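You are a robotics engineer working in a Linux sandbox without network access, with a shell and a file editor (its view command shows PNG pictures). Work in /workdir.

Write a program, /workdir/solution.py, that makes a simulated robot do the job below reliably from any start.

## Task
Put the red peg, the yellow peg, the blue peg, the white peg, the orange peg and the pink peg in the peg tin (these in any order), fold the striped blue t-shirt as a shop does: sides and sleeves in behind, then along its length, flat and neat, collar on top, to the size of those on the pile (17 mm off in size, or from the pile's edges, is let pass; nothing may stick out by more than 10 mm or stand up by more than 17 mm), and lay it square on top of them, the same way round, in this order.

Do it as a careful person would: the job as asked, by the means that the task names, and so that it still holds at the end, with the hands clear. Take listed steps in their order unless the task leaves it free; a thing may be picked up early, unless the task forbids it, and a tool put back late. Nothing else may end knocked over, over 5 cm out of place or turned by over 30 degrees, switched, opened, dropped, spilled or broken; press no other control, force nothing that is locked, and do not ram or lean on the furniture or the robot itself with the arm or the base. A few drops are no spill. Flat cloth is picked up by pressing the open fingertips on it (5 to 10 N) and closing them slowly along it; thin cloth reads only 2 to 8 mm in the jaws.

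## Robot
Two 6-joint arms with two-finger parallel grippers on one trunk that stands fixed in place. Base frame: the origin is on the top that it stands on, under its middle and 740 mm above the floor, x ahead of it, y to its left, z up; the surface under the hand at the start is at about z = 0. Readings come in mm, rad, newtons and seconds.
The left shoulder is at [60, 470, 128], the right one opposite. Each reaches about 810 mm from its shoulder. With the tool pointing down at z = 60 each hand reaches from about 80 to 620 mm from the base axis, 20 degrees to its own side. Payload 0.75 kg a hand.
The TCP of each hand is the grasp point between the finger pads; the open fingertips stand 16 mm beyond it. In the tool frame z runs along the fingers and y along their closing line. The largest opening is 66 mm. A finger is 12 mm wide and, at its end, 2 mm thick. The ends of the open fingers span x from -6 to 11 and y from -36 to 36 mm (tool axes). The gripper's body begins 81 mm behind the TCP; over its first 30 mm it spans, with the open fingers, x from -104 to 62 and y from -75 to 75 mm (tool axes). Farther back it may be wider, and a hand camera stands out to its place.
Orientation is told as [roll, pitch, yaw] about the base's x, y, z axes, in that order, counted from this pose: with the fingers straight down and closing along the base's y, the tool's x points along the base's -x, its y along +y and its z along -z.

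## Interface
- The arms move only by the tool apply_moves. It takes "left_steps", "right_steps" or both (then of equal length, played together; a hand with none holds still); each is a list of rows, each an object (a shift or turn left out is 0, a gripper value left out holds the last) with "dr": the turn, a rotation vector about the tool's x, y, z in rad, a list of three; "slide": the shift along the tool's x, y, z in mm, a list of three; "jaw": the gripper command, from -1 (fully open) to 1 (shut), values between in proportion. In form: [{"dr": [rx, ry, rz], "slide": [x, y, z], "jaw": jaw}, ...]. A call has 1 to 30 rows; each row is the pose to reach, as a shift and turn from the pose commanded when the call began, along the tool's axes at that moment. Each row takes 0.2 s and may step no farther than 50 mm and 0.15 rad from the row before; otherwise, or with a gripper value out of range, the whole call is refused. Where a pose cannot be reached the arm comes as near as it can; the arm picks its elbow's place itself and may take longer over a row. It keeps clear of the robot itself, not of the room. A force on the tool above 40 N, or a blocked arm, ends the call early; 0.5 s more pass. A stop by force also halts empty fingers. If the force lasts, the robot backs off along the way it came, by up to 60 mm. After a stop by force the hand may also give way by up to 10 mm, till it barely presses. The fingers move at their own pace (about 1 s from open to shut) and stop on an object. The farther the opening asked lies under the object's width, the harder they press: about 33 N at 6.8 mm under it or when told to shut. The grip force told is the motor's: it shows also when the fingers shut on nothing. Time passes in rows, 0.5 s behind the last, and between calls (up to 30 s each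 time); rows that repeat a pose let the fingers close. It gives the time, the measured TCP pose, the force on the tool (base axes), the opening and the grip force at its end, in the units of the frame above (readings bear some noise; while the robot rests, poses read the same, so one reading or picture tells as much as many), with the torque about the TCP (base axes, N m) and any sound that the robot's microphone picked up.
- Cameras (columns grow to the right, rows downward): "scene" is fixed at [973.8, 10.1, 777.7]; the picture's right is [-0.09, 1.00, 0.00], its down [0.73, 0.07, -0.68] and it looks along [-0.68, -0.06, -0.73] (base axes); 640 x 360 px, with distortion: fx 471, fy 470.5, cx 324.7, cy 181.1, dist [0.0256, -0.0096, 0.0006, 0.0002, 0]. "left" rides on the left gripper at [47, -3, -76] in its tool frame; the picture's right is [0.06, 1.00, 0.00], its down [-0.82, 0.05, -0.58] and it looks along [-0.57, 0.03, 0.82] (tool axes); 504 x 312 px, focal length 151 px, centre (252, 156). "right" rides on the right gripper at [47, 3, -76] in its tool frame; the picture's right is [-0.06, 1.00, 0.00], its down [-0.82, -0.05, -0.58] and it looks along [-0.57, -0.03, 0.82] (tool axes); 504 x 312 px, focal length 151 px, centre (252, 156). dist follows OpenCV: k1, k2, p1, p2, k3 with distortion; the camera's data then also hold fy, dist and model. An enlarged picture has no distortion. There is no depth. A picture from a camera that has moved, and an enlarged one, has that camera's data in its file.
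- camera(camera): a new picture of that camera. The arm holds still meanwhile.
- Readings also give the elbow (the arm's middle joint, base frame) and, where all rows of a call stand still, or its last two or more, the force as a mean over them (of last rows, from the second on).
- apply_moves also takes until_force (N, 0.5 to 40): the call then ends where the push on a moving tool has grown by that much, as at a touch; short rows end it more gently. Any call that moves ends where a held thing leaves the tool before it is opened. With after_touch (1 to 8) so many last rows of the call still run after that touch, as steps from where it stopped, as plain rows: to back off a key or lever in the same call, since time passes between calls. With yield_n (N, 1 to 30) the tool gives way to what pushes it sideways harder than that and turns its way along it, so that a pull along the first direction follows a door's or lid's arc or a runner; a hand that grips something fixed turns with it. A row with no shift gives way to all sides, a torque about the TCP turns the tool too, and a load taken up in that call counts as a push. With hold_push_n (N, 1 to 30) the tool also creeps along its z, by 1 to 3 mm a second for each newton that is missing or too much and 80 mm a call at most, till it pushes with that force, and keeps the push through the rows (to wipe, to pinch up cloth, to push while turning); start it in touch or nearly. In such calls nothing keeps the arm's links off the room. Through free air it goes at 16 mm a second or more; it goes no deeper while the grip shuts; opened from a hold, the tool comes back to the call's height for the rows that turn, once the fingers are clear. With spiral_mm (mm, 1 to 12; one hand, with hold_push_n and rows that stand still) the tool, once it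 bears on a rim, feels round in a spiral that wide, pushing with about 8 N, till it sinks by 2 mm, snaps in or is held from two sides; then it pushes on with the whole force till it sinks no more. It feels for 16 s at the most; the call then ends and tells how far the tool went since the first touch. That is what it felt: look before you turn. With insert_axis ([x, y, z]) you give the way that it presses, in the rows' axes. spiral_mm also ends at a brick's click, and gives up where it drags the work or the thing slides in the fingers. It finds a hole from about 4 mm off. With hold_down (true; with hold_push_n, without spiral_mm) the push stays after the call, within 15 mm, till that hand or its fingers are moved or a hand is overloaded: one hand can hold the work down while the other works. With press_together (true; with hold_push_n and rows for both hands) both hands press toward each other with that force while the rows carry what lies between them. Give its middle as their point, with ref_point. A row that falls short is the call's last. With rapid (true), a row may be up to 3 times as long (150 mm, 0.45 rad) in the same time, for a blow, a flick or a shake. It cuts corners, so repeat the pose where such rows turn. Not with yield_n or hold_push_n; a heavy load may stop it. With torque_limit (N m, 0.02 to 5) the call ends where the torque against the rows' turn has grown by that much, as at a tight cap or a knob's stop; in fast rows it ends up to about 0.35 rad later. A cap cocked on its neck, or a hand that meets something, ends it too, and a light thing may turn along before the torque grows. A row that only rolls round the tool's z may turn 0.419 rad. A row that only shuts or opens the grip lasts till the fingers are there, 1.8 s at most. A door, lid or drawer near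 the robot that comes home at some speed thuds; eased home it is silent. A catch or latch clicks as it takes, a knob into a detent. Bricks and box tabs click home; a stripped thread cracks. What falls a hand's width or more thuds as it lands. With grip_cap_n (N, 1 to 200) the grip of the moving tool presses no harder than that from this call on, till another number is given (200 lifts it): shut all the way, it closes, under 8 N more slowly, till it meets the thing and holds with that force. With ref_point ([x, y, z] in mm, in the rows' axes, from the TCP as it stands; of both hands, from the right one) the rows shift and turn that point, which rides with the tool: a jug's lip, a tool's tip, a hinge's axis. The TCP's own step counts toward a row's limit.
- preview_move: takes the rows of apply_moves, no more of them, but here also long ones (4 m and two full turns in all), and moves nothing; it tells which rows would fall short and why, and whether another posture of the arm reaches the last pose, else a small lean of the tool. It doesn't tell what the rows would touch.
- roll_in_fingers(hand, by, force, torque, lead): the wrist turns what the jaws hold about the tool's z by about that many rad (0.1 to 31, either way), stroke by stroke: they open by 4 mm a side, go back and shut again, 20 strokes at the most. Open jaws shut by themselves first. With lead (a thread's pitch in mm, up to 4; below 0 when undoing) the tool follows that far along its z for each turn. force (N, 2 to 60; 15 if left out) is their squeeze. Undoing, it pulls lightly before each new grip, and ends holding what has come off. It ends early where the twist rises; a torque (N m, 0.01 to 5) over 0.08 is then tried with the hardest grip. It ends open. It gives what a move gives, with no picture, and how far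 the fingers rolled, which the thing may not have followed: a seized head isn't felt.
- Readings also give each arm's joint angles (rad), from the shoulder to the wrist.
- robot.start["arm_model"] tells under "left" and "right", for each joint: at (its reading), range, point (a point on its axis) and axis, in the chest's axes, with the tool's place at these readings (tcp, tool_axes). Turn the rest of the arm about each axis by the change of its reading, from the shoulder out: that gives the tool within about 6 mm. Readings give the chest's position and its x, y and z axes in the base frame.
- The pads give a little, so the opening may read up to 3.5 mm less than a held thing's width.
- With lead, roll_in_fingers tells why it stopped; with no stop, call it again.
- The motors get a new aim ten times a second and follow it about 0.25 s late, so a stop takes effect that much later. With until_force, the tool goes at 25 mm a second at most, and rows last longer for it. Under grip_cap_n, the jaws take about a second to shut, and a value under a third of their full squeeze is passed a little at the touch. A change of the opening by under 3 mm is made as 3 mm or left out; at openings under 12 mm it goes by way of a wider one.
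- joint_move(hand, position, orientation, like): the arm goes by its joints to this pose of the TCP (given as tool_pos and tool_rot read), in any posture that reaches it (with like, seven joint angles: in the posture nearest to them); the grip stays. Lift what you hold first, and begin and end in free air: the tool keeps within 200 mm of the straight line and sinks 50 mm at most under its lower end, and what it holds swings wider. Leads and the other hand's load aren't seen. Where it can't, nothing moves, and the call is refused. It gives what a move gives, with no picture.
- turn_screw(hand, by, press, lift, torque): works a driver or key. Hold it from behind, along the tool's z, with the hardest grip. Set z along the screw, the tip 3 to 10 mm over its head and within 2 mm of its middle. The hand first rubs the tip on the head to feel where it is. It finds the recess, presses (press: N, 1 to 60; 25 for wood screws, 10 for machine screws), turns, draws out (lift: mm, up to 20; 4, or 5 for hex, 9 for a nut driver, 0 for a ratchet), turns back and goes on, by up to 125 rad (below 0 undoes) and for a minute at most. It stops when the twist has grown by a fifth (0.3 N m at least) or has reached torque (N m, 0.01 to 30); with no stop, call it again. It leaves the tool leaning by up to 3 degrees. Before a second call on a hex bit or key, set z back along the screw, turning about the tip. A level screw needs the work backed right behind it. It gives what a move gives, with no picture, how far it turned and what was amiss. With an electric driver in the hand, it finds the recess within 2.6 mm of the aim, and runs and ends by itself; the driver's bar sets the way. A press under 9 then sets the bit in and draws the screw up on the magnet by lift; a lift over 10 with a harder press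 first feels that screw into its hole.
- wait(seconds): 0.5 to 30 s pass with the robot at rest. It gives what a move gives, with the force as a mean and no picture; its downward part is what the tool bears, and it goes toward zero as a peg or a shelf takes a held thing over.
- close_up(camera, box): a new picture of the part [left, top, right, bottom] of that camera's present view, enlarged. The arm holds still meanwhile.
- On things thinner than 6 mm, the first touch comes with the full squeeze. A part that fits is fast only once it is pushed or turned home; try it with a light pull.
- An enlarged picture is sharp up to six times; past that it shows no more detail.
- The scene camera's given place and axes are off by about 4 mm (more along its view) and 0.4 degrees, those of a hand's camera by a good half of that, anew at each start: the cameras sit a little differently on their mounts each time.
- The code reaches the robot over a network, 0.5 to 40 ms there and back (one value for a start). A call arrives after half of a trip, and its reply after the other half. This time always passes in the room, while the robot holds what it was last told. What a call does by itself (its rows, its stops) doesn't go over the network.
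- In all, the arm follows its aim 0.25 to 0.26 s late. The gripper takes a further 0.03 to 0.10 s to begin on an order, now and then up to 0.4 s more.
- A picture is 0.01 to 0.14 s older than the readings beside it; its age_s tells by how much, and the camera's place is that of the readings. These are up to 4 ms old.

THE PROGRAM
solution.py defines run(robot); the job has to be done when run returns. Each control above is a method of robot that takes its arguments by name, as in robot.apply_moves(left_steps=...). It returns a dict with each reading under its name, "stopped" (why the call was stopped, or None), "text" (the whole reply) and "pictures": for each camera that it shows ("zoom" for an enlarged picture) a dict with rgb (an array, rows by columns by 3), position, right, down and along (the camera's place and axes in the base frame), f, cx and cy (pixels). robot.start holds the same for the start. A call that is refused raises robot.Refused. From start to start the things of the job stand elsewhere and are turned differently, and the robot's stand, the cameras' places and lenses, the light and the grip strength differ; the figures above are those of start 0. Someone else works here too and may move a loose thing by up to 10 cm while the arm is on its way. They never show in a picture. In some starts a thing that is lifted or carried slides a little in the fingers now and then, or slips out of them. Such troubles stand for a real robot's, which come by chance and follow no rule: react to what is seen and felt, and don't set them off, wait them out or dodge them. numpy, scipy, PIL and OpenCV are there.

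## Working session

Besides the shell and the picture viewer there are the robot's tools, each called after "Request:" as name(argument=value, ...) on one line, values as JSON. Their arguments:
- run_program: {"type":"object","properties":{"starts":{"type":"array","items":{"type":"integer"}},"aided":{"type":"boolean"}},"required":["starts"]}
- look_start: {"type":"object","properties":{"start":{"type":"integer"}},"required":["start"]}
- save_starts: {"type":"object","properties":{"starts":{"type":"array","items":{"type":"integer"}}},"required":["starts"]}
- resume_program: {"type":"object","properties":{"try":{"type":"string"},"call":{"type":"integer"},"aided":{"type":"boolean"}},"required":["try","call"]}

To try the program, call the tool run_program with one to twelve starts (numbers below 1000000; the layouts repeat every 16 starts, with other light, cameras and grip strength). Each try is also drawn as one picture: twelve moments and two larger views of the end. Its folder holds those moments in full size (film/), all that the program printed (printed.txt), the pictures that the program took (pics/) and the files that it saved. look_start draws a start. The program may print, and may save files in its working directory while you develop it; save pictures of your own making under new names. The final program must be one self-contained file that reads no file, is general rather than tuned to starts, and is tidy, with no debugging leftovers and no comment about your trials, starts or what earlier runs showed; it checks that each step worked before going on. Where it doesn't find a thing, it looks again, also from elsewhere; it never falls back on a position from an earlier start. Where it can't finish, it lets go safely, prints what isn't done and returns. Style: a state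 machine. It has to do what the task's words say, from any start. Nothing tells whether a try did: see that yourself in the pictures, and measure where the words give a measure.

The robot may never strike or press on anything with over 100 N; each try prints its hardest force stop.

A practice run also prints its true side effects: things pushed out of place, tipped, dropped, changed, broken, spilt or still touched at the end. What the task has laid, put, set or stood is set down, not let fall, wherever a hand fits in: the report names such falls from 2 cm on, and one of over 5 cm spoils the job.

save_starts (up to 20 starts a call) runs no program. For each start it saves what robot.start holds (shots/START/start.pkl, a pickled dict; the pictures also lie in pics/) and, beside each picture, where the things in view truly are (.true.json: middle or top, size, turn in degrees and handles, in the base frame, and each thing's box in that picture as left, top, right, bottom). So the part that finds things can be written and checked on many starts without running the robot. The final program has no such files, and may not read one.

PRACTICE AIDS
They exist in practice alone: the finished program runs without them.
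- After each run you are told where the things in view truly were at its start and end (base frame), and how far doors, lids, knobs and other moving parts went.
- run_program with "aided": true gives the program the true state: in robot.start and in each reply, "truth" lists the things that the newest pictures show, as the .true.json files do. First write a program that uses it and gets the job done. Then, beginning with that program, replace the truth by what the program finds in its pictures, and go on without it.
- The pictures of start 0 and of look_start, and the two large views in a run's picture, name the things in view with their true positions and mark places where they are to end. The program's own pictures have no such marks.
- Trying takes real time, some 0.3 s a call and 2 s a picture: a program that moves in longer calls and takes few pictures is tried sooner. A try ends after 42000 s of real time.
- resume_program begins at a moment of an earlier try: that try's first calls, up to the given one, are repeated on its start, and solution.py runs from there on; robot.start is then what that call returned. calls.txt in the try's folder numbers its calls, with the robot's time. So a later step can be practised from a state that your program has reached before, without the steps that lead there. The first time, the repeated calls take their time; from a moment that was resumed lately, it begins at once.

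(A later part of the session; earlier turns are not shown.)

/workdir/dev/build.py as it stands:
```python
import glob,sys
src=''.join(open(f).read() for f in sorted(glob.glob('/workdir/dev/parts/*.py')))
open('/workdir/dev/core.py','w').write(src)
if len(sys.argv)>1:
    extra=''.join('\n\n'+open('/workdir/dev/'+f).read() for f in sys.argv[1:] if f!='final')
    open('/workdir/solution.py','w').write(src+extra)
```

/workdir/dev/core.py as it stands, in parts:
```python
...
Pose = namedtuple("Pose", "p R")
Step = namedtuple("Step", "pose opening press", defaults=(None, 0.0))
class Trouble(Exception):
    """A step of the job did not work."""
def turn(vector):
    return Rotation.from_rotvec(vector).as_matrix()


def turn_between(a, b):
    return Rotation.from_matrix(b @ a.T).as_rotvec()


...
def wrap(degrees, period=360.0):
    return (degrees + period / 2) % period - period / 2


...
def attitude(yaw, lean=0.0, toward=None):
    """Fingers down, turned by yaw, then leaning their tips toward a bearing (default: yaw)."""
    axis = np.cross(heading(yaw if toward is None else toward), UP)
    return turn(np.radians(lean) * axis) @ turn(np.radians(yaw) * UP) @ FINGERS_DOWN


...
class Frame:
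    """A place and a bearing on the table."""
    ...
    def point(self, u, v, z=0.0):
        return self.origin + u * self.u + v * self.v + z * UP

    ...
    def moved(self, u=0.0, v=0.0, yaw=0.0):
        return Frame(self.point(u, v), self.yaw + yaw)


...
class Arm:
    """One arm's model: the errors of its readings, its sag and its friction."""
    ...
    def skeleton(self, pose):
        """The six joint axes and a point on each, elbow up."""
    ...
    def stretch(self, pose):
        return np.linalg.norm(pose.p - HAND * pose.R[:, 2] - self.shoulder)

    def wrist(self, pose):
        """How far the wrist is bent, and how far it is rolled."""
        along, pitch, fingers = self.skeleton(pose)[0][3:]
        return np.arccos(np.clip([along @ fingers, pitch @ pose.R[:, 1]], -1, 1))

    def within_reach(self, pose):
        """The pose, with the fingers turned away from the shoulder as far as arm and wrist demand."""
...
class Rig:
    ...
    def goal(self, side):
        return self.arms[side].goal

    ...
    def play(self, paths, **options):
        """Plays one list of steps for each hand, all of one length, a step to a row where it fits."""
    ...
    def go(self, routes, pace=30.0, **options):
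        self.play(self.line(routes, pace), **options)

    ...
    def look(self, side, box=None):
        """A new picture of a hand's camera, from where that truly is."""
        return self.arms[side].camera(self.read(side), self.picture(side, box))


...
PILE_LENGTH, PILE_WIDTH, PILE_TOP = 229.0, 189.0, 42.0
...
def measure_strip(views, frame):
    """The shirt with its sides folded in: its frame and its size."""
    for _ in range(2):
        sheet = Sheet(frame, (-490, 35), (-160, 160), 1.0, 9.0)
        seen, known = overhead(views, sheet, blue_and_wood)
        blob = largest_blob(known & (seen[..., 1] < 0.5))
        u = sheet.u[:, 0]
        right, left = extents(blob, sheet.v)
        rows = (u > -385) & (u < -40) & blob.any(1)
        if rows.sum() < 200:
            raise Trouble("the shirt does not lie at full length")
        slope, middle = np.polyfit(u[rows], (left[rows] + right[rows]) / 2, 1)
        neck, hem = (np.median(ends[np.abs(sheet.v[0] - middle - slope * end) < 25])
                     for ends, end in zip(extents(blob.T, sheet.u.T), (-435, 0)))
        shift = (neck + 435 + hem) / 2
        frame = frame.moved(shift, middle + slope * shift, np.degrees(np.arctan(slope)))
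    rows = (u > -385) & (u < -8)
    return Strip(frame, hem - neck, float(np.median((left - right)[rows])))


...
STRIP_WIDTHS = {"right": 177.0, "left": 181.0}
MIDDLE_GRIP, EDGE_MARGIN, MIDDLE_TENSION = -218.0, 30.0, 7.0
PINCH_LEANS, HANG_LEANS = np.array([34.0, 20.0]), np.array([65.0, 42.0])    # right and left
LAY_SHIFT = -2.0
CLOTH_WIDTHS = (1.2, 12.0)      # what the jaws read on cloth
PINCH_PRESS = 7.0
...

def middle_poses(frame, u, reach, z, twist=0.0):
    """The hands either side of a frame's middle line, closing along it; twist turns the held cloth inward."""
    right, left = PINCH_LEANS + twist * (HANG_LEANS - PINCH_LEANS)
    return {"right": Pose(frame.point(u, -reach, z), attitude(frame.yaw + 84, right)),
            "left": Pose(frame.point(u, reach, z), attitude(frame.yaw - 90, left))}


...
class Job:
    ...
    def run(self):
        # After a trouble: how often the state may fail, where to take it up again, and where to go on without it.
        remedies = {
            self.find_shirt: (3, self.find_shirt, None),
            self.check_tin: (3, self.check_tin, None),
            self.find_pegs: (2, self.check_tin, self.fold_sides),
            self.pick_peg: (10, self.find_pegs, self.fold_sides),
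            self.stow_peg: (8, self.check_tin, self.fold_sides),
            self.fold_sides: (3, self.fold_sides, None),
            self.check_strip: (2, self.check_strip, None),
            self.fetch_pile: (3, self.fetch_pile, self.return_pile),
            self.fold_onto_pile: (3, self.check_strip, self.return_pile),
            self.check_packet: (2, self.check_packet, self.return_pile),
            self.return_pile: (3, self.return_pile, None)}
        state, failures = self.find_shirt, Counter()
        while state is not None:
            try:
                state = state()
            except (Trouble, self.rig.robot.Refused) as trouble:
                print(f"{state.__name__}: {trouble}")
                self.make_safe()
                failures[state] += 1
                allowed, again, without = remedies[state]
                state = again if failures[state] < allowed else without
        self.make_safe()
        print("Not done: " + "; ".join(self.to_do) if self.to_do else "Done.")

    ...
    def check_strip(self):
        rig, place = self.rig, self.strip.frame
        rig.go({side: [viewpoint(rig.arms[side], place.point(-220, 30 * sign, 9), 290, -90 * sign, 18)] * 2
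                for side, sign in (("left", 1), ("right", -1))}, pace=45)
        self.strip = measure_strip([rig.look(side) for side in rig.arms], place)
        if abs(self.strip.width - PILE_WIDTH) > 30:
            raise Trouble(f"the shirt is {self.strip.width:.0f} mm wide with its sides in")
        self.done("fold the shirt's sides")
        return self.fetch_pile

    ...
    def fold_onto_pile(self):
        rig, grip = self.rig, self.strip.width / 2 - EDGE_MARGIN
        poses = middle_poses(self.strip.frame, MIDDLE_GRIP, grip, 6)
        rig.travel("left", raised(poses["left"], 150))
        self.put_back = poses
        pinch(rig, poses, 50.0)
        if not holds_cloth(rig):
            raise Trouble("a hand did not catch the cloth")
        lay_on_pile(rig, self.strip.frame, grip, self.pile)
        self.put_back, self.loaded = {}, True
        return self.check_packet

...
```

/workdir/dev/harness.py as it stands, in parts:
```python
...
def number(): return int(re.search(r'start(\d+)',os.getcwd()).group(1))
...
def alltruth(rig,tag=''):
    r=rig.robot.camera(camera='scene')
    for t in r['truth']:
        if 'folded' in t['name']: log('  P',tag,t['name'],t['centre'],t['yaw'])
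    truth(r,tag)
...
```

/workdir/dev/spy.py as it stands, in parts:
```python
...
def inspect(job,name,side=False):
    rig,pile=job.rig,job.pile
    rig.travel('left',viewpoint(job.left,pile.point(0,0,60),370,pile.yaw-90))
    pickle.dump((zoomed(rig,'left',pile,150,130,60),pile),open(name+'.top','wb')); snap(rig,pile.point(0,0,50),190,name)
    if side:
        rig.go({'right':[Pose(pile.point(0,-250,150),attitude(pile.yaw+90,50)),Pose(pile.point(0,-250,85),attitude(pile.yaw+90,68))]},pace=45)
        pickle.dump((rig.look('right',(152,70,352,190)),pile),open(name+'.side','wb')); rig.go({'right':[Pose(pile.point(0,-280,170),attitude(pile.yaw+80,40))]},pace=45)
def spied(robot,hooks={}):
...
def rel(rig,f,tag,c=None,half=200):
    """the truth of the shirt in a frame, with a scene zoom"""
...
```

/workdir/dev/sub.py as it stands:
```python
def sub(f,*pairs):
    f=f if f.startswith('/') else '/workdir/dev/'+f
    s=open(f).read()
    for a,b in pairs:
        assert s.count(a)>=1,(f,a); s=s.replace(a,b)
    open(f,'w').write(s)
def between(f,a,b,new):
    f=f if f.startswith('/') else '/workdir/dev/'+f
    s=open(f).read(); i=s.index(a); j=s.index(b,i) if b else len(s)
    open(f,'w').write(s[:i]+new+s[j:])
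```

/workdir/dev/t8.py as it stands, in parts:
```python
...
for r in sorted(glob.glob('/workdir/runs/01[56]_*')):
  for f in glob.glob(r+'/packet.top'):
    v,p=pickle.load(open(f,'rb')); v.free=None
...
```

View /workdir/dev/m.png

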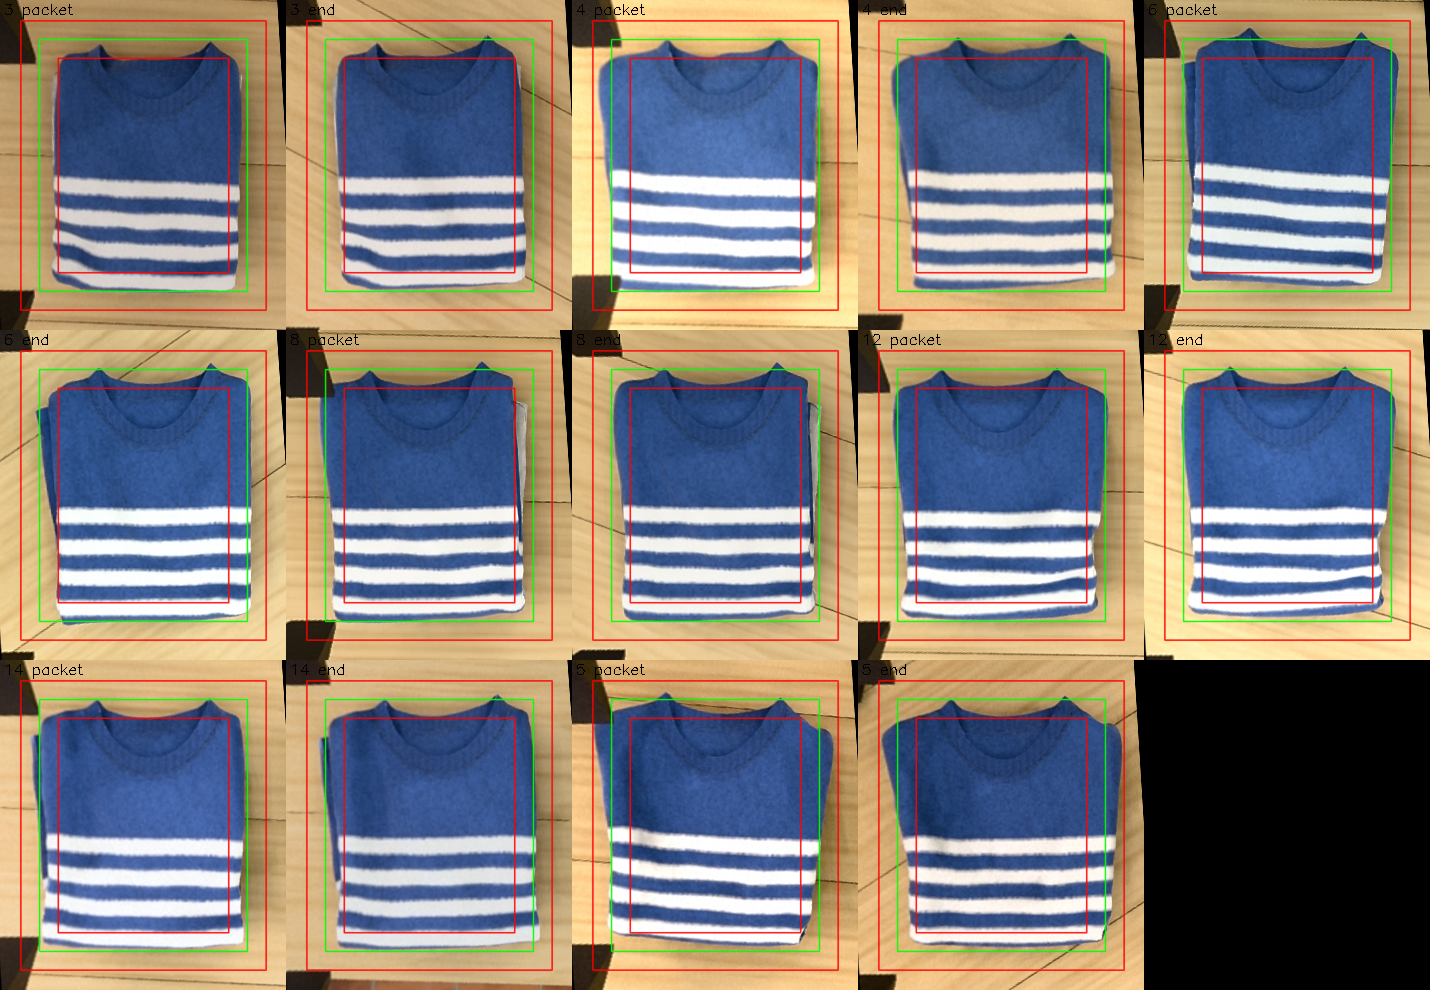

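```bash
cd /workdir/dev; python3 - <<'E'
from sub import *
between('parts/65_fold.py','MIDDLE_GRIP, EDGE','CLOTH_WIDTHS','''MIDDLE_GRIP, EDGE_MARGIN = -218.0, 30.0

# How the hands hold the strip by its middle: their place along it and their height, how much farther apart
# each is than at the pinch, the right and the left hand's inward lean, and how far the fingers trail backward.
Hold = namedtuple("Hold", "u z spread right left trail")
PINCHED = Hold(MIDDLE_GRIP, 6, 0, 24, 20, 0)
LIFTING = (Hold(MIDDLE_GRIP, 20, 2, 24, 20, 0), Hold(MIDDLE_GRIP - 15, 130, 3, 40, 31, 8),
           Hold(MIDDLE_GRIP - 30, 240, 3, 56, 42, 16))
LAYING = (Hold(-152, 272, 3, 56, 42, 22), Hold(-152, 217, 3, 56, 42, 22), Hold(-82, 212, 3, 56, 42, 22),
          Hold(-5, 142, 4, 56, 42, 18), Hold(62, 80, 8, 45, 32, 8), Hold(87, 66, 9, 34, 22, 0))
LEAVING = (Hold(108, 69, 9, 34, 22, 0), Hold(100, 150, 32, 34, 22, 0))
''')
between('parts/65_fold.py','def middle_poses',None,'''def middle_poses(frame, grip, hold):
    """The hands either side of a frame's middle line, closing along it."""
    trail, reach = turn(np.radians(hold.trail) * frame.v), grip + hold.spread
    return {"right": Pose(frame.point(hold.u, -reach, hold.z), trail @ attitude(frame.yaw + 84, hold.right)),
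            "left": Pose(frame.point(hold.u, reach, hold.z), trail @ attitude(frame.yaw - 90, hold.left))}


def follow(rig, waypoints, pace):
    rig.go({side: [poses[side] for poses in waypoints] for side in rig.arms}, pace=pace)


def lay_on_pile(rig, strip, grip, pile):
    """Lifts the strip by its middle, so that it hangs in half, and draws it over the pile's edge onto its top."""
    lifting = [middle_poses(strip, grip, hold) for hold in LIFTING]
    laying, leaving = ([middle_poses(pile.moved(v=-1.0), grip, hold) for hold in holds] for holds in (LAYING, LEAVING))
    follow(rig, lifting + laying[:1], 30)
    follow(rig, laying[1:], 20)
    rig.play({side: [Step(rig.goal(side), 50.0)] for side in rig.arms})
    follow(rig, leaving, 14)
''')
sub('parts/80_job.py',("middle_poses(self.strip.frame, MIDDLE_GRIP, grip, 6)","middle_poses(self.strip.frame, grip, PINCHED)"),
 ("self.check_strip: (2, self.check_strip, None)","self.check_strip: (2, self.check_strip, self.return_pile)"),
 ("""        self.strip = measure_strip([rig.look(side) for side in rig.arms], place)
        if abs(self.strip.width - PILE_WIDTH) > 30:
            raise Trouble(f"the shirt is {self.strip.width:.0f} mm wide with its sides in")
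""","""        strip = measure_strip([rig.look(side) for side in rig.arms], place)
        if abs(strip.width - 180) > 30 or abs(strip.length - 425) > 35 or abs(wrap(strip.frame.yaw - place.yaw)) > 20:
            raise Trouble(f"the shirt lies askew or is {strip.length:.0f} by {strip.width:.0f} mm with its sides in")
        self.strip = strip
"""))
sub('parts/60_strip.py',("        shift = (neck","""        if not np.isfinite(hem - neck):
            raise Trouble("the shirt does not lie straight")
        shift = (neck"""),
("""        neck, hem = (np.median(ends[np.abs(sheet.v[0] - middle - slope * end) < 25])""","""        if abs(slope) > 0.3 or abs(middle - 218 * slope) > 70:
            raise Trouble("the shirt is not where it was laid")
        neck, hem = (np.median(ends[np.abs(sheet.v[0] - middle - slope * end) < 25])"""))
E
python3 build.py
cat > t9.py <<'E'
from core import *
np.set_printoptions(precision=2,suppress=True,linewidth=200)
for pile in (Frame((268,250),5),Frame((290,232),-4),Frame((290,250),4)):
  print()
  for f,hs in ((Frame((550,40),0),(PINCHED,)+LIFTING),(pile,LAYING+LEAVING)):
    for h in hs:
        P=middle_poses(f,57,h); o=[]
        for s,p in P.items():
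            A=Arm(s); ax,pv=A.skeleton(p); q=A.within_reach(p)
            o.append(f"{s[0]} st{A.stretch(p):4.0f} out{np.hypot(*(pv[3]-pv[0])[:2]):4.0f} elbx{pv[2][0]:5.0f} w{A.wrist(p)} fix{np.degrees(np.linalg.norm(turn_between(p.R,q.R))):3.0f} dir{p.R[:,2]}")
        if pile.origin[0]==268 or f is pile and h.u>0: print(h.u,h.z,*o)
E
python3 t9.py; python3 dry2.py | grep -v "'right'" | cut -c1-120 | head -30
```

```text
-218.0 6 r st 457 out 450 elbx  174 w[0.67 0.74] fix  0 dir[ 0.04  0.4  -0.91] l st 412 out 404 elbx  169 w[0.71 0.99] fix  0 dir[ 0.   -0.34 -0.94]
-218.0 20 r st 457 out 449 elbx  171 w[0.7  0.73] fix  0 dir[ 0.04  0.4  -0.91] l st 414 out 403 elbx  164 w[0.74 0.97] fix  0 dir[ 0.   -0.34 -0.94]
-233.0 130 r st 443 out 410 elbx  144 w[0.78 0.94] fix  0 dir[-0.04  0.64 -0.77] l st 426 out 383 elbx  135 w[1.01 1.05] fix  0 dir[-0.12 -0.52 -0.85]
-248.0 240 r st 441 out 374 elbx  115 w[0.86 0.97] fix  0 dir[-0.07  0.82 -0.56] l st 451 out 364 elbx  112 w[1.24 0.97] fix  0 dir[-0.2  -0.67 -0.71]
-152 272 r st 550 out 484 elbx  100 w[0.78 0.22] fix  0 dir[-0.2   0.81 -0.55] l st 310 out 102 elbx -128 w[1.75 0.94] fix  0 dir[-0.22 -0.69 -0.69]
-152 217 r st 526 out 484 elbx  100 w[0.63 0.38] fix  0 dir[-0.2   0.81 -0.55] l st 259 out 102 elbx -133 w[1.63 1.06] fix  0 dir[-0.22 -0.69 -0.69]
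-82 212 r st 548 out 509 elbx  132 w[0.76 0.49] fix  0 dir[-0.2   0.81 -0.55] l st 288 out 169 elbx  -67 w[1.61 1.27] fix  0 dir[-0.22 -0.69 -0.69]
-5 142 r st 557 out 541 elbx  170 w[0.74 0.73] fix  0 dir[-0.16  0.81 -0.56] l st 288 out 235 elbx   28 w[1.37 1.59] fix  0 dir[-0.17 -0.69 -0.71]
62 80 r st 598 out 589 elbx  204 w[0.98 0.61] fix  4 dir[-0.09  0.7  -0.71] l st 312 out 282 elbx   94 w[1.08 1.68] fix  0 dir[-0.07 -0.54 -0.84]
87 66 r st 629 out 618 elbx  203 w[1.18 0.52] fix 13 dir[ 0.01  0.56 -0.83] l st 321 out 290 elbx   98 w[0.92 1.53] fix  0 dir[ 0.03 -0.37 -0.93]
108 69 r st 641 out 630 elbx  210 w[1.19 0.55] fix 17 dir[ 0.01  0.56 -0.83] l st 340 out 310 elbx  114 w[0.95 1.53] fix  0 dir[ 0.03 -0.37 -0.93]
100 150 r st 639 out 606 elbx  207 w[1.32 0.52] fix 16 dir[ 0.01  0.56 -0.83] l st 370 out 296 elbx   67 w[1.22 1.47] fix  0 dir[ 0.03 -0.37 -0.93]

62 80 r st 567 out 558 elbx  193 w[0.75 0.56] fix  0 dir[ 0.02  0.7  -0.71] l st 362 out 336 elbx  141 w[1.15 1.71] fix  0 dir[-0.15 -0.52 -0.84]
87 66 r st 600 out 588 elbx  203 w[1.07 0.39] fix  5 dir[ 0.1   0.55 -0.83] l st 368 out 341 elbx  141 w[0.99 1.6 ] fix  0 dir[-0.03 -0.37 -0.93]
108 69 r st 610 out 598 elbx  215 w[1.16 0.41] fix  7 dir[ 0.1   0.55 -0.83] l st 388 out 362 elbx  157 w[1.02 1.59] fix  0 dir[-0.03 -0.37 -0.93]
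100 150 r st 608 out 574 elbx  209 w[1.3  0.38] fix  7 dir[ 0.1   0.55 -0.83] l st 414 out 350 elbx  119 w[1.27 1.53] fix  0 dir[-0.03 -0.37 -0.93]

62 80 r st 606 out 597 elbx  216 w[1.08 0.56] fix  7 dir[-0.07  0.7  -0.71] l st 334 out 307 elbx  117 w[1.1  1.69] fix  0 dir[-0.08 -0.54 -0.84]
87 66 r st 637 out 626 elbx  211 w[1.18 0.54] fix 16 dir[ 0.02  0.56 -0.83] l st 343 out 314 elbx  119 w[0.94 1.55] fix  0 dir[ 0.03 -0.37 -0.93]
108 69 r st 649 out 638 elbx  217 w[1.19 0.56] fix 20 dir[ 0.02  0.56 -0.83] l st 363 out 334 elbx  135 w[0.97 1.55] fix  0 dir[ 0.03 -0.37 -0.93]
100 150 r st 647 out 615 elbx  214 w[1.32 0.53] fix 18 dir[ 0.02  0.56 -0.83] l st 390 out 321 elbx   92 w[1.24 1.49] fix  0 dir[ 0.03 -0.37 -0.93]
0 ['put the pegs in the tin'] 92 [545.  40.   0.]
1 ['put the pegs in the tin'] 93 [545.  40.   0.]
2 ['put the pegs in the tin'] 93 [545.  40.   0.]
3 ['put the pegs in the tin'] 99 [545.  40.   0.]
4 ['put the pegs in the tin'] 93 [545.  40.   0.]
5 ['put the pegs in the tin'] 84 [545.  40.   0.]
6 ['put the pegs in the tin'] 89 [545.  40.   0.]
7 ['put the pegs in the tin'] 91 [545.  40.   0.]
8 ['put the pegs in the tin'] 94 [545.  40.   0.]
9 ['put the pegs in the tin'] 99 [545.  40.   0.]
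10 ['put the pegs in the tin'] 92 [545.  40.   0.]
11 ['put the pegs in the tin'] 79 [545.  40.   0.]
12 ['put the pegs in the tin'] 91 [545.  40.   0.]
13 ['put the pegs in the tin'] 92 [545.  40.   0.]
14 ['put the pegs in the tin'] 93 [545.  40.   0.]
15 ['put the pegs in the tin'] 84 [545.  40.   0.]
```

```bash
cd /workdir/dev; grep -h "^return_pile" ../runs/020_*/log.txt | head -5; ls -ld --time-style=full-iso ../runs/020_*/film.png | awk '{print $7}' | sort | sed -n '1p;$p'; sed -i 's/Hold(-152,/Hold(-148,/g' parts/65_fold.py; python3 build.py
cat > ../solution.py <<'E'
import sys; sys.path.insert(0,'/workdir/dev')
from spy import *
STARTS=[2,7,11,15,0,10,5,1,9,13,4,3]
@guarded
def run(robot):
    k=STARTS.index(number())%3
    hang,end=[(0,0),(2,2),(-2,2)][k]
    core.LIFTING=tuple(h._replace(spread=h.spread+hang*(i>0)) for i,h in enumerate(core.LIFTING))
    core.LAYING=tuple(h._replace(spread=h.spread+(hang if i<4 else end)) for i,h in enumerate(core.LAYING))
    core.LEAVING=tuple(h._replace(spread=h.spread+end) for h in core.LEAVING)
    def look(job):
        if job.loaded and not os.path.exists('packet.top'): inspect(job,'packet',True); rel(job.rig,job.pile,'packet')
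    job=spied(robot,{'return_pile':look}); job.run(); alltruth(job.rig,'end')
E
python3 dry.py 3 2>&1 | tail -2
```

```text
return_pile 259.8 rt=2110
return_pile 247.2 rt=1876
return_pile 241.6 rt=2036
return_pile 254.5 rt=2022
return_pile 257.1 rt=1937
00:00:00.000000000
00:00:00.000000000
Not done: put the pegs in the tin; fold the shirt's sides in; lay the folded shirt square on the pile
3 ok 184 calls 197 s 59 pics /tmp/tmp172cq8ob_start3
```

Request:
run_program(starts=[2,7,11,15,0,10,5,1,9,13,4,3], aided=true)

```text
start 2: the program ran to its end; ended at 313 s after 194 calls; force stops 0; side effects: none; picture: runs/021_start2/film.png
truly, at the start (base frame, mm): peg middle [560.0, -265.0, 8.0], turned 81.0 degrees; tin top [279.0, -174.0, 4.0], turned 126.0 degrees; peg middle [465.0, -18.0, 8.0], turned -86.0 degrees; peg middle [567.0, -147.0, 8.0], turned 63.0 degrees; peg middle [502.0, -179.0, 8.0], turned 75.0 degrees; peg middle [431.0, -256.0, 8.0], turned -88.0 degrees; peg middle [439.0, -115.0, 8.0], turned 91.0 degrees; striped blue t-shirt middle [334.0, 200.0, 2.0], its own corners (two of the hem, then the upper outer ends) [[565.0, 33.0, 2.0], [566.0, 366.0, 2.0], [219.0, 452.0, 3.0], [219.0, -52.0, 3.0]], the middle of its top edge [131.0, 200.0, 2.0], 100% lying open; peg tin middle [279.0, -174.0, 25.0], turned 126.0 degrees
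truly, at the end (base frame, mm): peg middle [288.0, -167.0, 12.0], turned 122.0 degrees; tin top [279.0, -174.0, 4.0], turned 126.0 degrees; peg middle [265.0, -155.0, 29.0], turned -143.0 degrees; peg middle [287.0, -190.0, 29.0], turned 32.0 degrees; peg middle [264.0, -183.0, 12.0], turned 124.0 degrees; peg middle [242.0, -204.0, 12.0], turned -54.0 degrees; peg middle [314.0, -151.0, 12.0], turned 128.0 degrees; striped blue t-shirt middle [407.0, 592.0, 56.0], its own corners (two of the hem, then the upper outer ends) [[336.0, 541.0, 55.0], [314.0, 590.0, 48.0], [361.0, 542.0, 60.0], [328.0, 617.0, 60.0]], the middle of its top edge [300.0, 558.0, 43.0], 27% lying open; folded cream t-shirt middle [401.0, 599.0, 31.0], turned 106.0 degrees; folded red t-shirt middle [400.0, 592.0, 10.0], turned 107.0 degrees; peg tin middle [279.0, -174.0, 25.0], turned 126.0 degrees
Done.

start 7: the program ran to its end; ended at 304 s after 197 calls; force stops 0; side effects: none; picture: runs/021_start7/film.png
truly, at the start (base frame, mm): peg middle [627.0, -329.0, 8.0], turned 77.0 degrees; tin top [334.0, -294.0, 4.0], turned 100.0 degrees; peg middle [604.0, -167.0, 8.0], turned -83.0 degrees; peg middle [576.0, -376.0, 8.0], turned 84.0 degrees; peg middle [456.0, -167.0, 8.0], turned 93.0 degrees; peg middle [525.0, -332.0, 8.0], turned 97.0 degrees; peg middle [512.0, -174.0, 8.0], turned 109.0 degrees; striped blue t-shirt middle [384.0, 100.0, 2.0], its own corners (two of the hem, then the upper outer ends) [[615.0, -67.0, 2.0], [616.0, 266.0, 2.0], [269.0, 352.0, 3.0], [269.0, -152.0, 3.0]], the middle of its top edge [181.0, 100.0, 2.0], 100% lying open; peg tin middle [334.0, -294.0, 25.0], turned 100.0 degrees
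truly, at the end (base frame, mm): peg middle [336.0, -311.0, 29.0], turned 12.0 degrees; tin top [334.0, -294.0, 4.0], turned 100.0 degrees; peg middle [329.0, -273.0, 29.0], turned -170.0 degrees; peg middle [316.0, -298.0, 12.0], turned 97.0 degrees; peg middle [375.0, -288.0, 12.0], turned 98.0 degrees; peg middle [288.0, -303.0, 12.0], turned 98.0 degrees; peg middle [346.0, -292.0, 12.0], turned 100.0 degrees; striped blue t-shirt middle [494.0, 476.0, 54.0], its own corners (two of the hem, then the upper outer ends) [[400.0, 430.0, 48.0], [383.0, 510.0, 49.0], [428.0, 447.0, 49.0], [442.0, 515.0, 56.0]], the middle of its top edge [386.0, 461.0, 46.0], 28% lying open; peg tin middle [334.0, -294.0, 25.0], turned 100.0 degrees; folded cream t-shirt middle [494.0, 474.0, 31.0], turned 97.0 degrees; folded red t-shirt middle [488.0, 465.0, 10.0], turned 96.0 degrees
Done.

start 11: the program ran to its end; ended at 302 s after 201 calls; force stops 1, the hardest at 40 N; side effects: none; picture: runs/021_start11/film.png
truly, at the start (base frame, mm): peg middle [548.0, -251.0, 8.0], turned -93.0 degrees; tin top [293.0, -233.0, 4.0], turned 61.0 degrees; peg middle [555.0, -116.0, 8.0], turned -101.0 degrees; peg middle [501.0, -251.0, 8.0], turned 81.0 degrees; peg middle [507.0, -151.0, 8.0], turned 97.0 degrees; peg middle [450.0, -288.0, 8.0], turned -87.0 degrees; peg middle [392.0, -59.0, 8.0], turned 69.0 degrees; striped blue t-shirt middle [334.0, 200.0, 2.0], its own corners (two of the hem, then the upper outer ends) [[565.0, 33.0, 2.0], [565.0, 366.0, 2.0], [219.0, 452.0, 3.0], [219.0, -52.0, 3.0]], the middle of its top edge [131.0, 200.0, 2.0], 100% lying open; peg tin middle [293.0, -233.0, 25.0], turned 61.0 degrees
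truly, at the end (base frame, mm): peg middle [307.0, -242.0, 12.0], turned -118.0 degrees; tin top [293.0, -233.0, 4.0], turned 61.0 degrees; peg middle [317.0, -221.0, 29.0], turned 151.0 degrees; peg middle [332.0, -254.0, 12.0], turned 61.0 degrees; peg middle [285.0, -251.0, 29.0], turned -29.0 degrees; peg middle [258.0, -213.0, 12.0], turned -116.0 degrees; peg middle [282.0, -225.0, 12.0], turned 62.0 degrees; striped blue t-shirt middle [324.0, 610.0, 57.0], its own corners (two of the hem, then the upper outer ends) [[223.0, 593.0, 51.0], [224.0, 649.0, 49.0], [281.0, 604.0, 53.0], [296.0, 673.0, 60.0]], the middle of its top edge [217.0, 628.0, 51.0], 27% lying open; folded cream t-shirt middle [314.0, 612.0, 31.0], turned 80.0 degrees; folded red t-shirt middle [302.0, 615.0, 10.0], turned 79.0 degrees; peg tin middle [293.0, -233.0, 25.0], turned 61.0 degrees
pick_peg: the white peg was not caught
return_pile: a move was stopped: stopped in row 30 (left hand): the force on the tool passed its limit at 40 N (the readings are from after the stop); the commanded pose is now the measured one
Done.

start 15: the program ran to its end; ended at 293 s after 190 calls; force stops 0; side effects: none; picture: runs/021_start15/film.png
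truly, at the start (base frame, mm): peg middle [569.0, -291.0, 8.0], turned 51.0 degrees; tin top [174.0, -209.0, 4.0], turned 83.0 degrees; peg middle [570.0, -152.0, 8.0], turned -90.0 degrees; peg middle [395.0, -225.0, 8.0], turned 74.0 degrees; peg middle [516.0, -72.0, 8.0], turned 88.0 degrees; peg middle [406.0, -329.0, 8.0], turned -52.0 degrees; peg middle [465.0, -195.0, 8.0], turned 98.0 degrees; striped blue t-shirt middle [334.0, 150.0, 2.0], its own corners (two of the hem, then the upper outer ends) [[565.0, -17.0, 2.0], [566.0, 316.0, 2.0], [219.0, 402.0, 3.0], [219.0, -102.0, 3.0]], the middle of its top edge [131.0, 150.0, 2.0], 100% lying open; peg tin middle [174.0, -209.0, 25.0], turned 83.0 degrees
truly, at the end (base frame, mm): peg middle [188.0, -210.0, 12.0], turned 82.0 degrees; tin top [174.0, -209.0, 4.0], turned 83.0 degrees; peg middle [184.0, -230.0, 29.0], turned 174.0 degrees; peg middle [216.0, -214.0, 12.0], turned 84.0 degrees; peg middle [176.0, -186.0, 29.0], turned -7.0 degrees; peg middle [127.0, -203.0, 12.0], turned 81.0 degrees; peg middle [155.0, -205.0, 12.0], turned 80.0 degrees; striped blue t-shirt middle [309.0, 589.0, 54.0], its own corners (two of the hem, then the upper outer ends) [[193.0, 565.0, 52.0], [219.0, 666.0, 49.0], [248.0, 574.0, 47.0], [279.0, 648.0, 55.0]], the middle of its top edge [204.0, 623.0, 45.0], 28% lying open; folded cream t-shirt middle [306.0, 588.0, 31.0], turned 75.0 degrees; folded red t-shirt middle [299.0, 592.0, 10.0], turned 75.0 degrees; peg tin middle [174.0, -209.0, 25.0], turned 83.0 degrees
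Done.

start 0: the program ran to its end; ended at 284 s after 186 calls; force stops 0; side effects: none; picture: runs/021_start0/film.png
truly, at the start (base frame, mm): peg middle [577.0, -238.0, 8.0], turned -145.0 degrees; tin top [216.0, -165.0, 4.0], turned 92.0 degrees; peg middle [515.0, -13.0, 8.0], turned -68.0 degrees; peg middle [398.0, -289.0, 8.0], turned 73.0 degrees; peg middle [399.0, -114.0, 8.0], turned 79.0 degrees; peg middle [506.0, -268.0, 8.0], turned -100.0 degrees; peg middle [341.0, -158.0, 8.0], turned 75.0 degrees; striped blue t-shirt middle [334.0, 200.0, 2.0], its own corners (two of the hem, then the upper outer ends) [[565.0, 33.0, 2.0], [566.0, 366.0, 2.0], [219.0, 452.0, 3.0], [219.0, -52.0, 3.0]], the middle of its top edge [131.0, 200.0, 2.0], 100% lying open; peg tin middle [216.0, -165.0, 25.0], turned 92.0 degrees
truly, at the end (base frame, mm): peg middle [209.0, -182.0, 29.0], turned -172.0 degrees; tin top [212.0, -166.0, 4.0], turned 92.0 degrees; peg middle [208.0, -143.0, 29.0], turned -178.0 degrees; peg middle [170.0, -166.0, 12.0], turned 89.0 degrees; peg middle [198.0, -164.0, 12.0], turned 90.0 degrees; peg middle [225.0, -167.0, 12.0], turned -88.0 degrees; peg middle [254.0, -165.0, 12.0], turned 95.0 degrees; striped blue t-shirt middle [400.0, 585.0, 57.0], its own corners (two of the hem, then the upper outer ends) [[328.0, 571.0, 51.0], [309.0, 617.0, 51.0], [334.0, 561.0, 59.0], [364.0, 642.0, 57.0]], the middle of its top edge [291.0, 603.0, 43.0], 28% lying open; folded cream t-shirt middle [395.0, 586.0, 31.0], turned 83.0 degrees; folded red t-shirt middle [391.0, 591.0, 10.0], turned 82.0 degrees; peg tin middle [212.0, -166.0, 25.0], turned 92.0 degrees
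Done.

start 10: the program ran to its end; ended at 295 s after 187 calls; force stops 0; side effects: none; picture: runs/021_start10/film.png
truly, at the start (base frame, mm): peg middle [565.0, -211.0, 8.0], turned 87.0 degrees; tin top [200.0, -184.0, 4.0], turned 89.0 degrees; peg middle [546.0, -28.0, 8.0], turned 98.0 degrees; peg middle [505.0, -253.0, 8.0], turned 81.0 degrees; peg middle [525.0, -141.0, 8.0], turned 88.0 degrees; peg middle [338.0, -148.0, 8.0], turned -105.0 degrees; peg middle [446.0, -47.0, 8.0], turned 68.0 degrees; striped blue t-shirt middle [334.0, 200.0, 2.0], its own corners (two of the hem, then the upper outer ends) [[565.0, 33.0, 2.0], [566.0, 366.0, 2.0], [219.0, 452.0, 3.0], [219.0, -52.0, 3.0]], the middle of its top edge [131.0, 200.0, 2.0], 100% lying open; peg tin middle [200.0, -184.0, 25.0], turned 89.0 degrees
truly, at the end (base frame, mm): peg middle [186.0, -183.0, 12.0], turned 89.0 degrees; tin top [200.0, -184.0, 4.0], turned 89.0 degrees; peg middle [212.0, -162.0, 29.0], turned 0.0 degrees; peg middle [244.0, -184.0, 12.0], turned 90.0 degrees; peg middle [214.0, -183.0, 12.0], turned 92.0 degrees; peg middle [158.0, -185.0, 12.0], turned -91.0 degrees; peg middle [197.0, -202.0, 29.0], turned -5.0 degrees; striped blue t-shirt middle [415.0, 577.0, 55.0], its own corners (two of the hem, then the upper outer ends) [[334.0, 529.0, 53.0], [311.0, 604.0, 47.0], [355.0, 541.0, 54.0], [371.0, 619.0, 55.0]], the middle of its top edge [307.0, 552.0, 43.0], 28% lying open; folded cream t-shirt middle [404.0, 576.0, 31.0], turned 97.0 degrees; folded red t-shirt middle [399.0, 566.0, 10.0], turned 97.0 degrees; peg tin middle [200.0, -184.0, 25.0], turned 89.0 degrees
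Done.

start 5: the program ran to its end; ended at 272 s after 181 calls; force stops 0; side effects: none; picture: runs/021_start5/film.png
truly, at the start (base frame, mm): peg middle [620.0, -318.0, 8.0], turned 88.0 degrees; tin top [282.0, -254.0, 4.0], turned 125.0 degrees; peg middle [591.0, -67.0, 8.0], turned -79.0 degrees; peg middle [612.0, -221.0, 8.0], turned 79.0 degrees; peg middle [546.0, -176.0, 8.0], turned 90.0 degrees; peg middle [430.0, -209.0, 8.0], turned -89.0 degrees; peg middle [462.0, -67.0, 8.0], turned 143.0 degrees; striped blue t-shirt middle [384.0, 150.0, 2.0], its own corners (two of the hem, then the upper outer ends) [[615.0, -17.0, 2.0], [616.0, 316.0, 2.0], [269.0, 402.0, 3.0], [269.0, -102.0, 3.0]], the middle of its top edge [181.0, 150.0, 2.0], 100% lying open; peg tin middle [282.0, -254.0, 25.0], turned 125.0 degrees
truly, at the end (base frame, mm): peg middle [290.0, -246.0, 12.0], turned 125.0 degrees; tin top [282.0, -254.0, 4.0], turned 125.0 degrees; peg middle [271.0, -234.0, 29.0], turned -144.0 degrees; peg middle [289.0, -270.0, 29.0], turned 36.0 degrees; peg middle [317.0, -230.0, 12.0], turned 122.0 degrees; peg middle [245.0, -281.0, 12.0], turned -56.0 degrees; peg middle [267.0, -266.0, 12.0], turned -57.0 degrees; striped blue t-shirt middle [360.0, 571.0, 56.0], its own corners (two of the hem, then the upper outer ends) [[257.0, 590.0, 51.0], [280.0, 643.0, 50.0], [304.0, 581.0, 53.0], [335.0, 637.0, 61.0]], the middle of its top edge [259.0, 611.0, 51.0], 27% lying open; folded cream t-shirt middle [357.0, 578.0, 31.0], turned 62.0 degrees; peg tin middle [282.0, -254.0, 25.0], turned 125.0 degrees; folded red t-shirt middle [346.0, 574.0, 10.0], turned 61.0 degrees
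Done.

start 1: the program ran to its end; ended at 295 s after 196 calls; force stops 0; side effects: none; picture: runs/021_start1/film.png
truly, at the start (base frame, mm): peg middle [572.0, -274.0, 8.0], turned -136.0 degrees; tin top [210.0, -227.0, 4.0], turned 117.0 degrees; peg middle [491.0, -62.0, 8.0], turned -113.0 degrees; peg middle [496.0, -305.0, 8.0], turned 96.0 degrees; peg middle [402.0, -191.0, 8.0], turned 99.0 degrees; peg middle [364.0, -312.0, 8.0], turned -119.0 degrees; peg middle [467.0, -206.0, 8.0], turned 84.0 degrees; striped blue t-shirt middle [313.0, 146.0, 2.0], its own corners (two of the hem, then the upper outer ends) [[542.0, -24.0, 2.0], [547.0, 309.0, 2.0], [202.0, 400.0, 3.0], [195.0, -105.0, 3.0]], the middle of its top edge [110.0, 149.0, 2.0], 100% lying open; peg tin middle [210.0, -227.0, 25.0], turned 117.0 degrees
truly, at the end (base frame, mm): peg middle [219.0, -245.0, 29.0], turned -157.0 degrees; tin top [210.0, -227.0, 4.0], turned 117.0 degrees; peg middle [201.0, -208.0, 29.0], turned -152.0 degrees; peg middle [195.0, -236.0, 12.0], turned 113.0 degrees; peg middle [248.0, -208.0, 12.0], turned 118.0 degrees; peg middle [170.0, -249.0, 12.0], turned -66.0 degrees; peg middle [223.0, -221.0, 12.0], turned 116.0 degrees; striped blue t-shirt middle [325.0, 591.0, 54.0], its own corners (two of the hem, then the upper outer ends) [[251.0, 494.0, 54.0], [222.0, 561.0, 52.0], [288.0, 560.0, 47.0], [262.0, 603.0, 58.0]], the middle of its top edge [226.0, 546.0, 54.0], 28% lying open; folded cream t-shirt middle [317.0, 589.0, 31.0], turned 119.0 degrees; folded red t-shirt middle [319.0, 586.0, 10.0], turned 118.0 degrees; peg tin middle [210.0, -227.0, 25.0], turned 117.0 degrees
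pick_peg: the blue peg was not caught
Done.

start 9: the program ran to its end; ended at 315 s after 206 calls; force stops 0; side effects: none; picture: runs/021_start9/film.png
truly, at the start (base frame, mm): peg middle [638.0, -274.0, 8.0], turned 95.0 degrees; tin top [250.0, -209.0, 4.0], turned 102.0 degrees; peg middle [586.0, -67.0, 8.0], turned -85.0 degrees; peg middle [581.0, -333.0, 8.0], turned 106.0 degrees; peg middle [572.0, -211.0, 8.0], turned 106.0 degrees; peg middle [397.0, -257.0, 8.0], turned -74.0 degrees; peg middle [428.0, -152.0, 8.0], turned 81.0 degrees; striped blue t-shirt middle [367.0, 137.0, 2.0], its own corners (two of the hem, then the upper outer ends) [[598.0, -26.0, 7.0], [598.0, 304.0, 2.0], [252.0, 389.0, 2.0], [253.0, -116.0, 3.0]], the middle of its top edge [164.0, 137.0, 2.0], 100% lying open; peg tin middle [250.0, -209.0, 25.0], turned 102.0 degrees
truly, at the end (base frame, mm): peg middle [254.0, -226.0, 29.0], turned 13.0 degrees; tin top [250.0, -209.0, 4.0], turned 102.0 degrees; peg middle [251.0, -188.0, 29.0], turned -167.0 degrees; peg middle [236.0, -213.0, 12.0], turned -78.0 degrees; peg middle [264.0, -206.0, 12.0], turned 103.0 degrees; peg middle [207.0, -219.0, 12.0], turned -79.0 degrees; peg middle [291.0, -201.0, 12.0], turned 102.0 degrees; striped blue t-shirt middle [427.0, 567.0, 56.0], its own corners (two of the hem, then the upper outer ends) [[371.0, 492.0, 51.0], [322.0, 547.0, 46.0], [391.0, 518.0, 48.0], [364.0, 591.0, 74.0]], the middle of its top edge [339.0, 500.0, 43.0], 27% lying open; folded cream t-shirt middle [423.0, 568.0, 31.0], turned 123.0 degrees; folded red t-shirt middle [420.0, 564.0, 10.0], turned 123.0 degrees; peg tin middle [250.0, -209.0, 25.0], turned 102.0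 degrees
pick_peg: the orange peg was not caught
Done.

start 13: the program ran to its end; ended at 307 s after 201 calls; force stops 0; side effects: none; picture: runs/021_start13/film.png
truly, at the start (base frame, mm): peg middle [611.0, -312.0, 8.0], turned 79.0 degrees; tin top [357.0, -237.0, 4.0], turned 78.0 degrees; peg middle [536.0, -67.0, 8.0], turned -113.0 degrees; peg middle [562.0, -327.0, 8.0], turned 84.0 degrees; peg middle [624.0, -85.0, 8.0], turned 70.0 degrees; peg middle [571.0, -206.0, 8.0], turned -116.0 degrees; peg middle [485.0, -77.0, 8.0], turned 92.0 degrees; striped blue t-shirt middle [407.0, 142.0, 2.0], its own corners (two of the hem, then the upper outer ends) [[642.0, -20.0, 2.0], [635.0, 313.0, 2.0], [288.0, 392.0, 2.0], [297.0, -113.0, 3.0]], the middle of its top edge [204.0, 138.0, 2.0], 100% lying open; peg tin middle [357.0, -237.0, 25.0], turned 78.0 degrees
truly, at the end (base frame, mm): peg middle [397.0, -246.0, 12.0], turned 79.0 degrees; tin top [357.0, -237.0, 4.0], turned 78.0 degrees; peg middle [366.0, -257.0, 29.0], turned 168.0 degrees; peg middle [311.0, -227.0, 12.0], turned 79.0 degrees; peg middle [359.0, -213.0, 29.0], turned -11.0 degrees; peg middle [339.0, -234.0, 12.0], turned -104.0 degrees; peg middle [369.0, -241.0, 12.0], turned 80.0 degrees; striped blue t-shirt middle [434.0, 579.0, 55.0], its own corners (two of the hem, then the upper outer ends) [[368.0, 534.0, 57.0], [344.0, 560.0, 49.0], [387.0, 519.0, 56.0], [374.0, 629.0, 54.0]], the middle of its top edge [319.0, 544.0, 45.0], 27% lying open; folded cream t-shirt middle [427.0, 574.0, 31.0], turned 109.0 degrees; folded red t-shirt middle [423.0, 567.0, 10.0], turned 109.0 degrees; peg tin middle [357.0, -237.0, 25.0], turned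 78.0 degrees
return_pile: a hand fell short of its goal
Done.

start 4: the program ran to its end; ended at 289 s after 191 calls; force stops 0; side effects: none; picture: runs/021_start4/film.png
truly, at the start (base frame, mm): peg middle [558.0, -262.0, 8.0], turned 71.0 degrees; tin top [201.0, -198.0, 4.0], turned 83.0 degrees; peg middle [564.0, -126.0, 8.0], turned -116.0 degrees; peg middle [385.0, -116.0, 8.0], turned 99.0 degrees; peg middle [525.0, -28.0, 8.0], turned 93.0 degrees; peg middle [412.0, -292.0, 8.0], turned -109.0 degrees; peg middle [460.0, -41.0, 8.0], turned 93.0 degrees; striped blue t-shirt middle [334.0, 200.0, 2.0], its own corners (two of the hem, then the upper outer ends) [[565.0, 33.0, 2.0], [566.0, 366.0, 2.0], [219.0, 452.0, 3.0], [219.0, -52.0, 3.0]], the middle of its top edge [131.0, 200.0, 2.0], 100% lying open; peg tin middle [201.0, -198.0, 25.0], turned 83.0 degrees
truly, at the end (base frame, mm): peg middle [188.0, -196.0, 12.0], turned 83.0 degrees; tin top [201.0, -198.0, 4.0], turned 83.0 degrees; peg middle [200.0, -217.0, 29.0], turned 173.0 degrees; peg middle [245.0, -202.0, 12.0], turned 85.0 degrees; peg middle [212.0, -178.0, 29.0], turned -6.0 degrees; peg middle [161.0, -194.0, 12.0], turned -97.0 degrees; peg middle [216.0, -198.0, 12.0], turned 83.0 degrees; striped blue t-shirt middle [380.0, 618.0, 55.0], its own corners (two of the hem, then the upper outer ends) [[288.0, 558.0, 53.0], [280.0, 617.0, 54.0], [326.0, 612.0, 49.0], [335.0, 668.0, 64.0]], the middle of its top edge [270.0, 593.0, 53.0], 27% lying open; folded cream t-shirt middle [368.0, 621.0, 31.0], turned 99.0 degrees; folded red t-shirt middle [363.0, 609.0, 10.0], turned 98.0 degrees; peg tin middle [201.0, -198.0, 25.0], turned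 83.0 degrees
Done.

start 3: the program ran to its end; ended at 325 s after 210 calls; force stops 0; side effects: none; picture: runs/021_start3/film.png
truly, at the start (base frame, mm): peg middle [566.0, -247.0, 8.0], turned -76.0 degrees; tin top [292.0, -224.0, 4.0], turned 122.0 degrees; peg middle [570.0, -87.0, 8.0], turned -101.0 degrees; peg middle [511.0, -267.0, 8.0], turned 86.0 degrees; peg middle [516.0, -79.0, 8.0], turned 103.0 degrees; peg middle [426.0, -243.0, 8.0], turned -91.0 degrees; peg middle [427.0, -23.0, 8.0], turned 80.0 degrees; striped blue t-shirt middle [334.0, 200.0, 2.0], its own corners (two of the hem, then the upper outer ends) [[565.0, 33.0, 2.0], [566.0, 366.0, 2.0], [219.0, 452.0, 3.0], [219.0, -52.0, 3.0]], the middle of its top edge [131.0, 200.0, 2.0], 100% lying open; peg tin middle [292.0, -224.0, 25.0], turned 122.0 degrees
truly, at the end (base frame, mm): peg middle [269.0, -225.0, 12.0], turned -54.0 degrees; tin top [284.0, -216.0, 4.0], turned 126.0 degrees; peg middle [273.0, -197.0, 29.0], turned -144.0 degrees; peg middle [317.0, -191.0, 12.0], turned 126.0 degrees; peg middle [294.0, -231.0, 29.0], turned 37.0 degrees; peg middle [248.0, -242.0, 12.0], turned -54.0 degrees; peg middle [294.0, -208.0, 12.0], turned 128.0 degrees; striped blue t-shirt middle [393.0, 642.0, 56.0], its own corners (two of the hem, then the upper outer ends) [[341.0, 564.0, 57.0], [273.0, 633.0, 48.0], [371.0, 574.0, 58.0], [339.0, 664.0, 55.0]], the middle of its top edge [296.0, 587.0, 43.0], 28% lying open; folded cream t-shirt middle [383.0, 632.0, 31.0], turned 120.0 degrees; folded red t-shirt middle [379.0, 631.0, 10.0], turned 119.0 degrees; peg tin middle [284.0, -216.0, 25.0], turned 126.0 degrees
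pick_peg: the red peg was not caught
Done.
```

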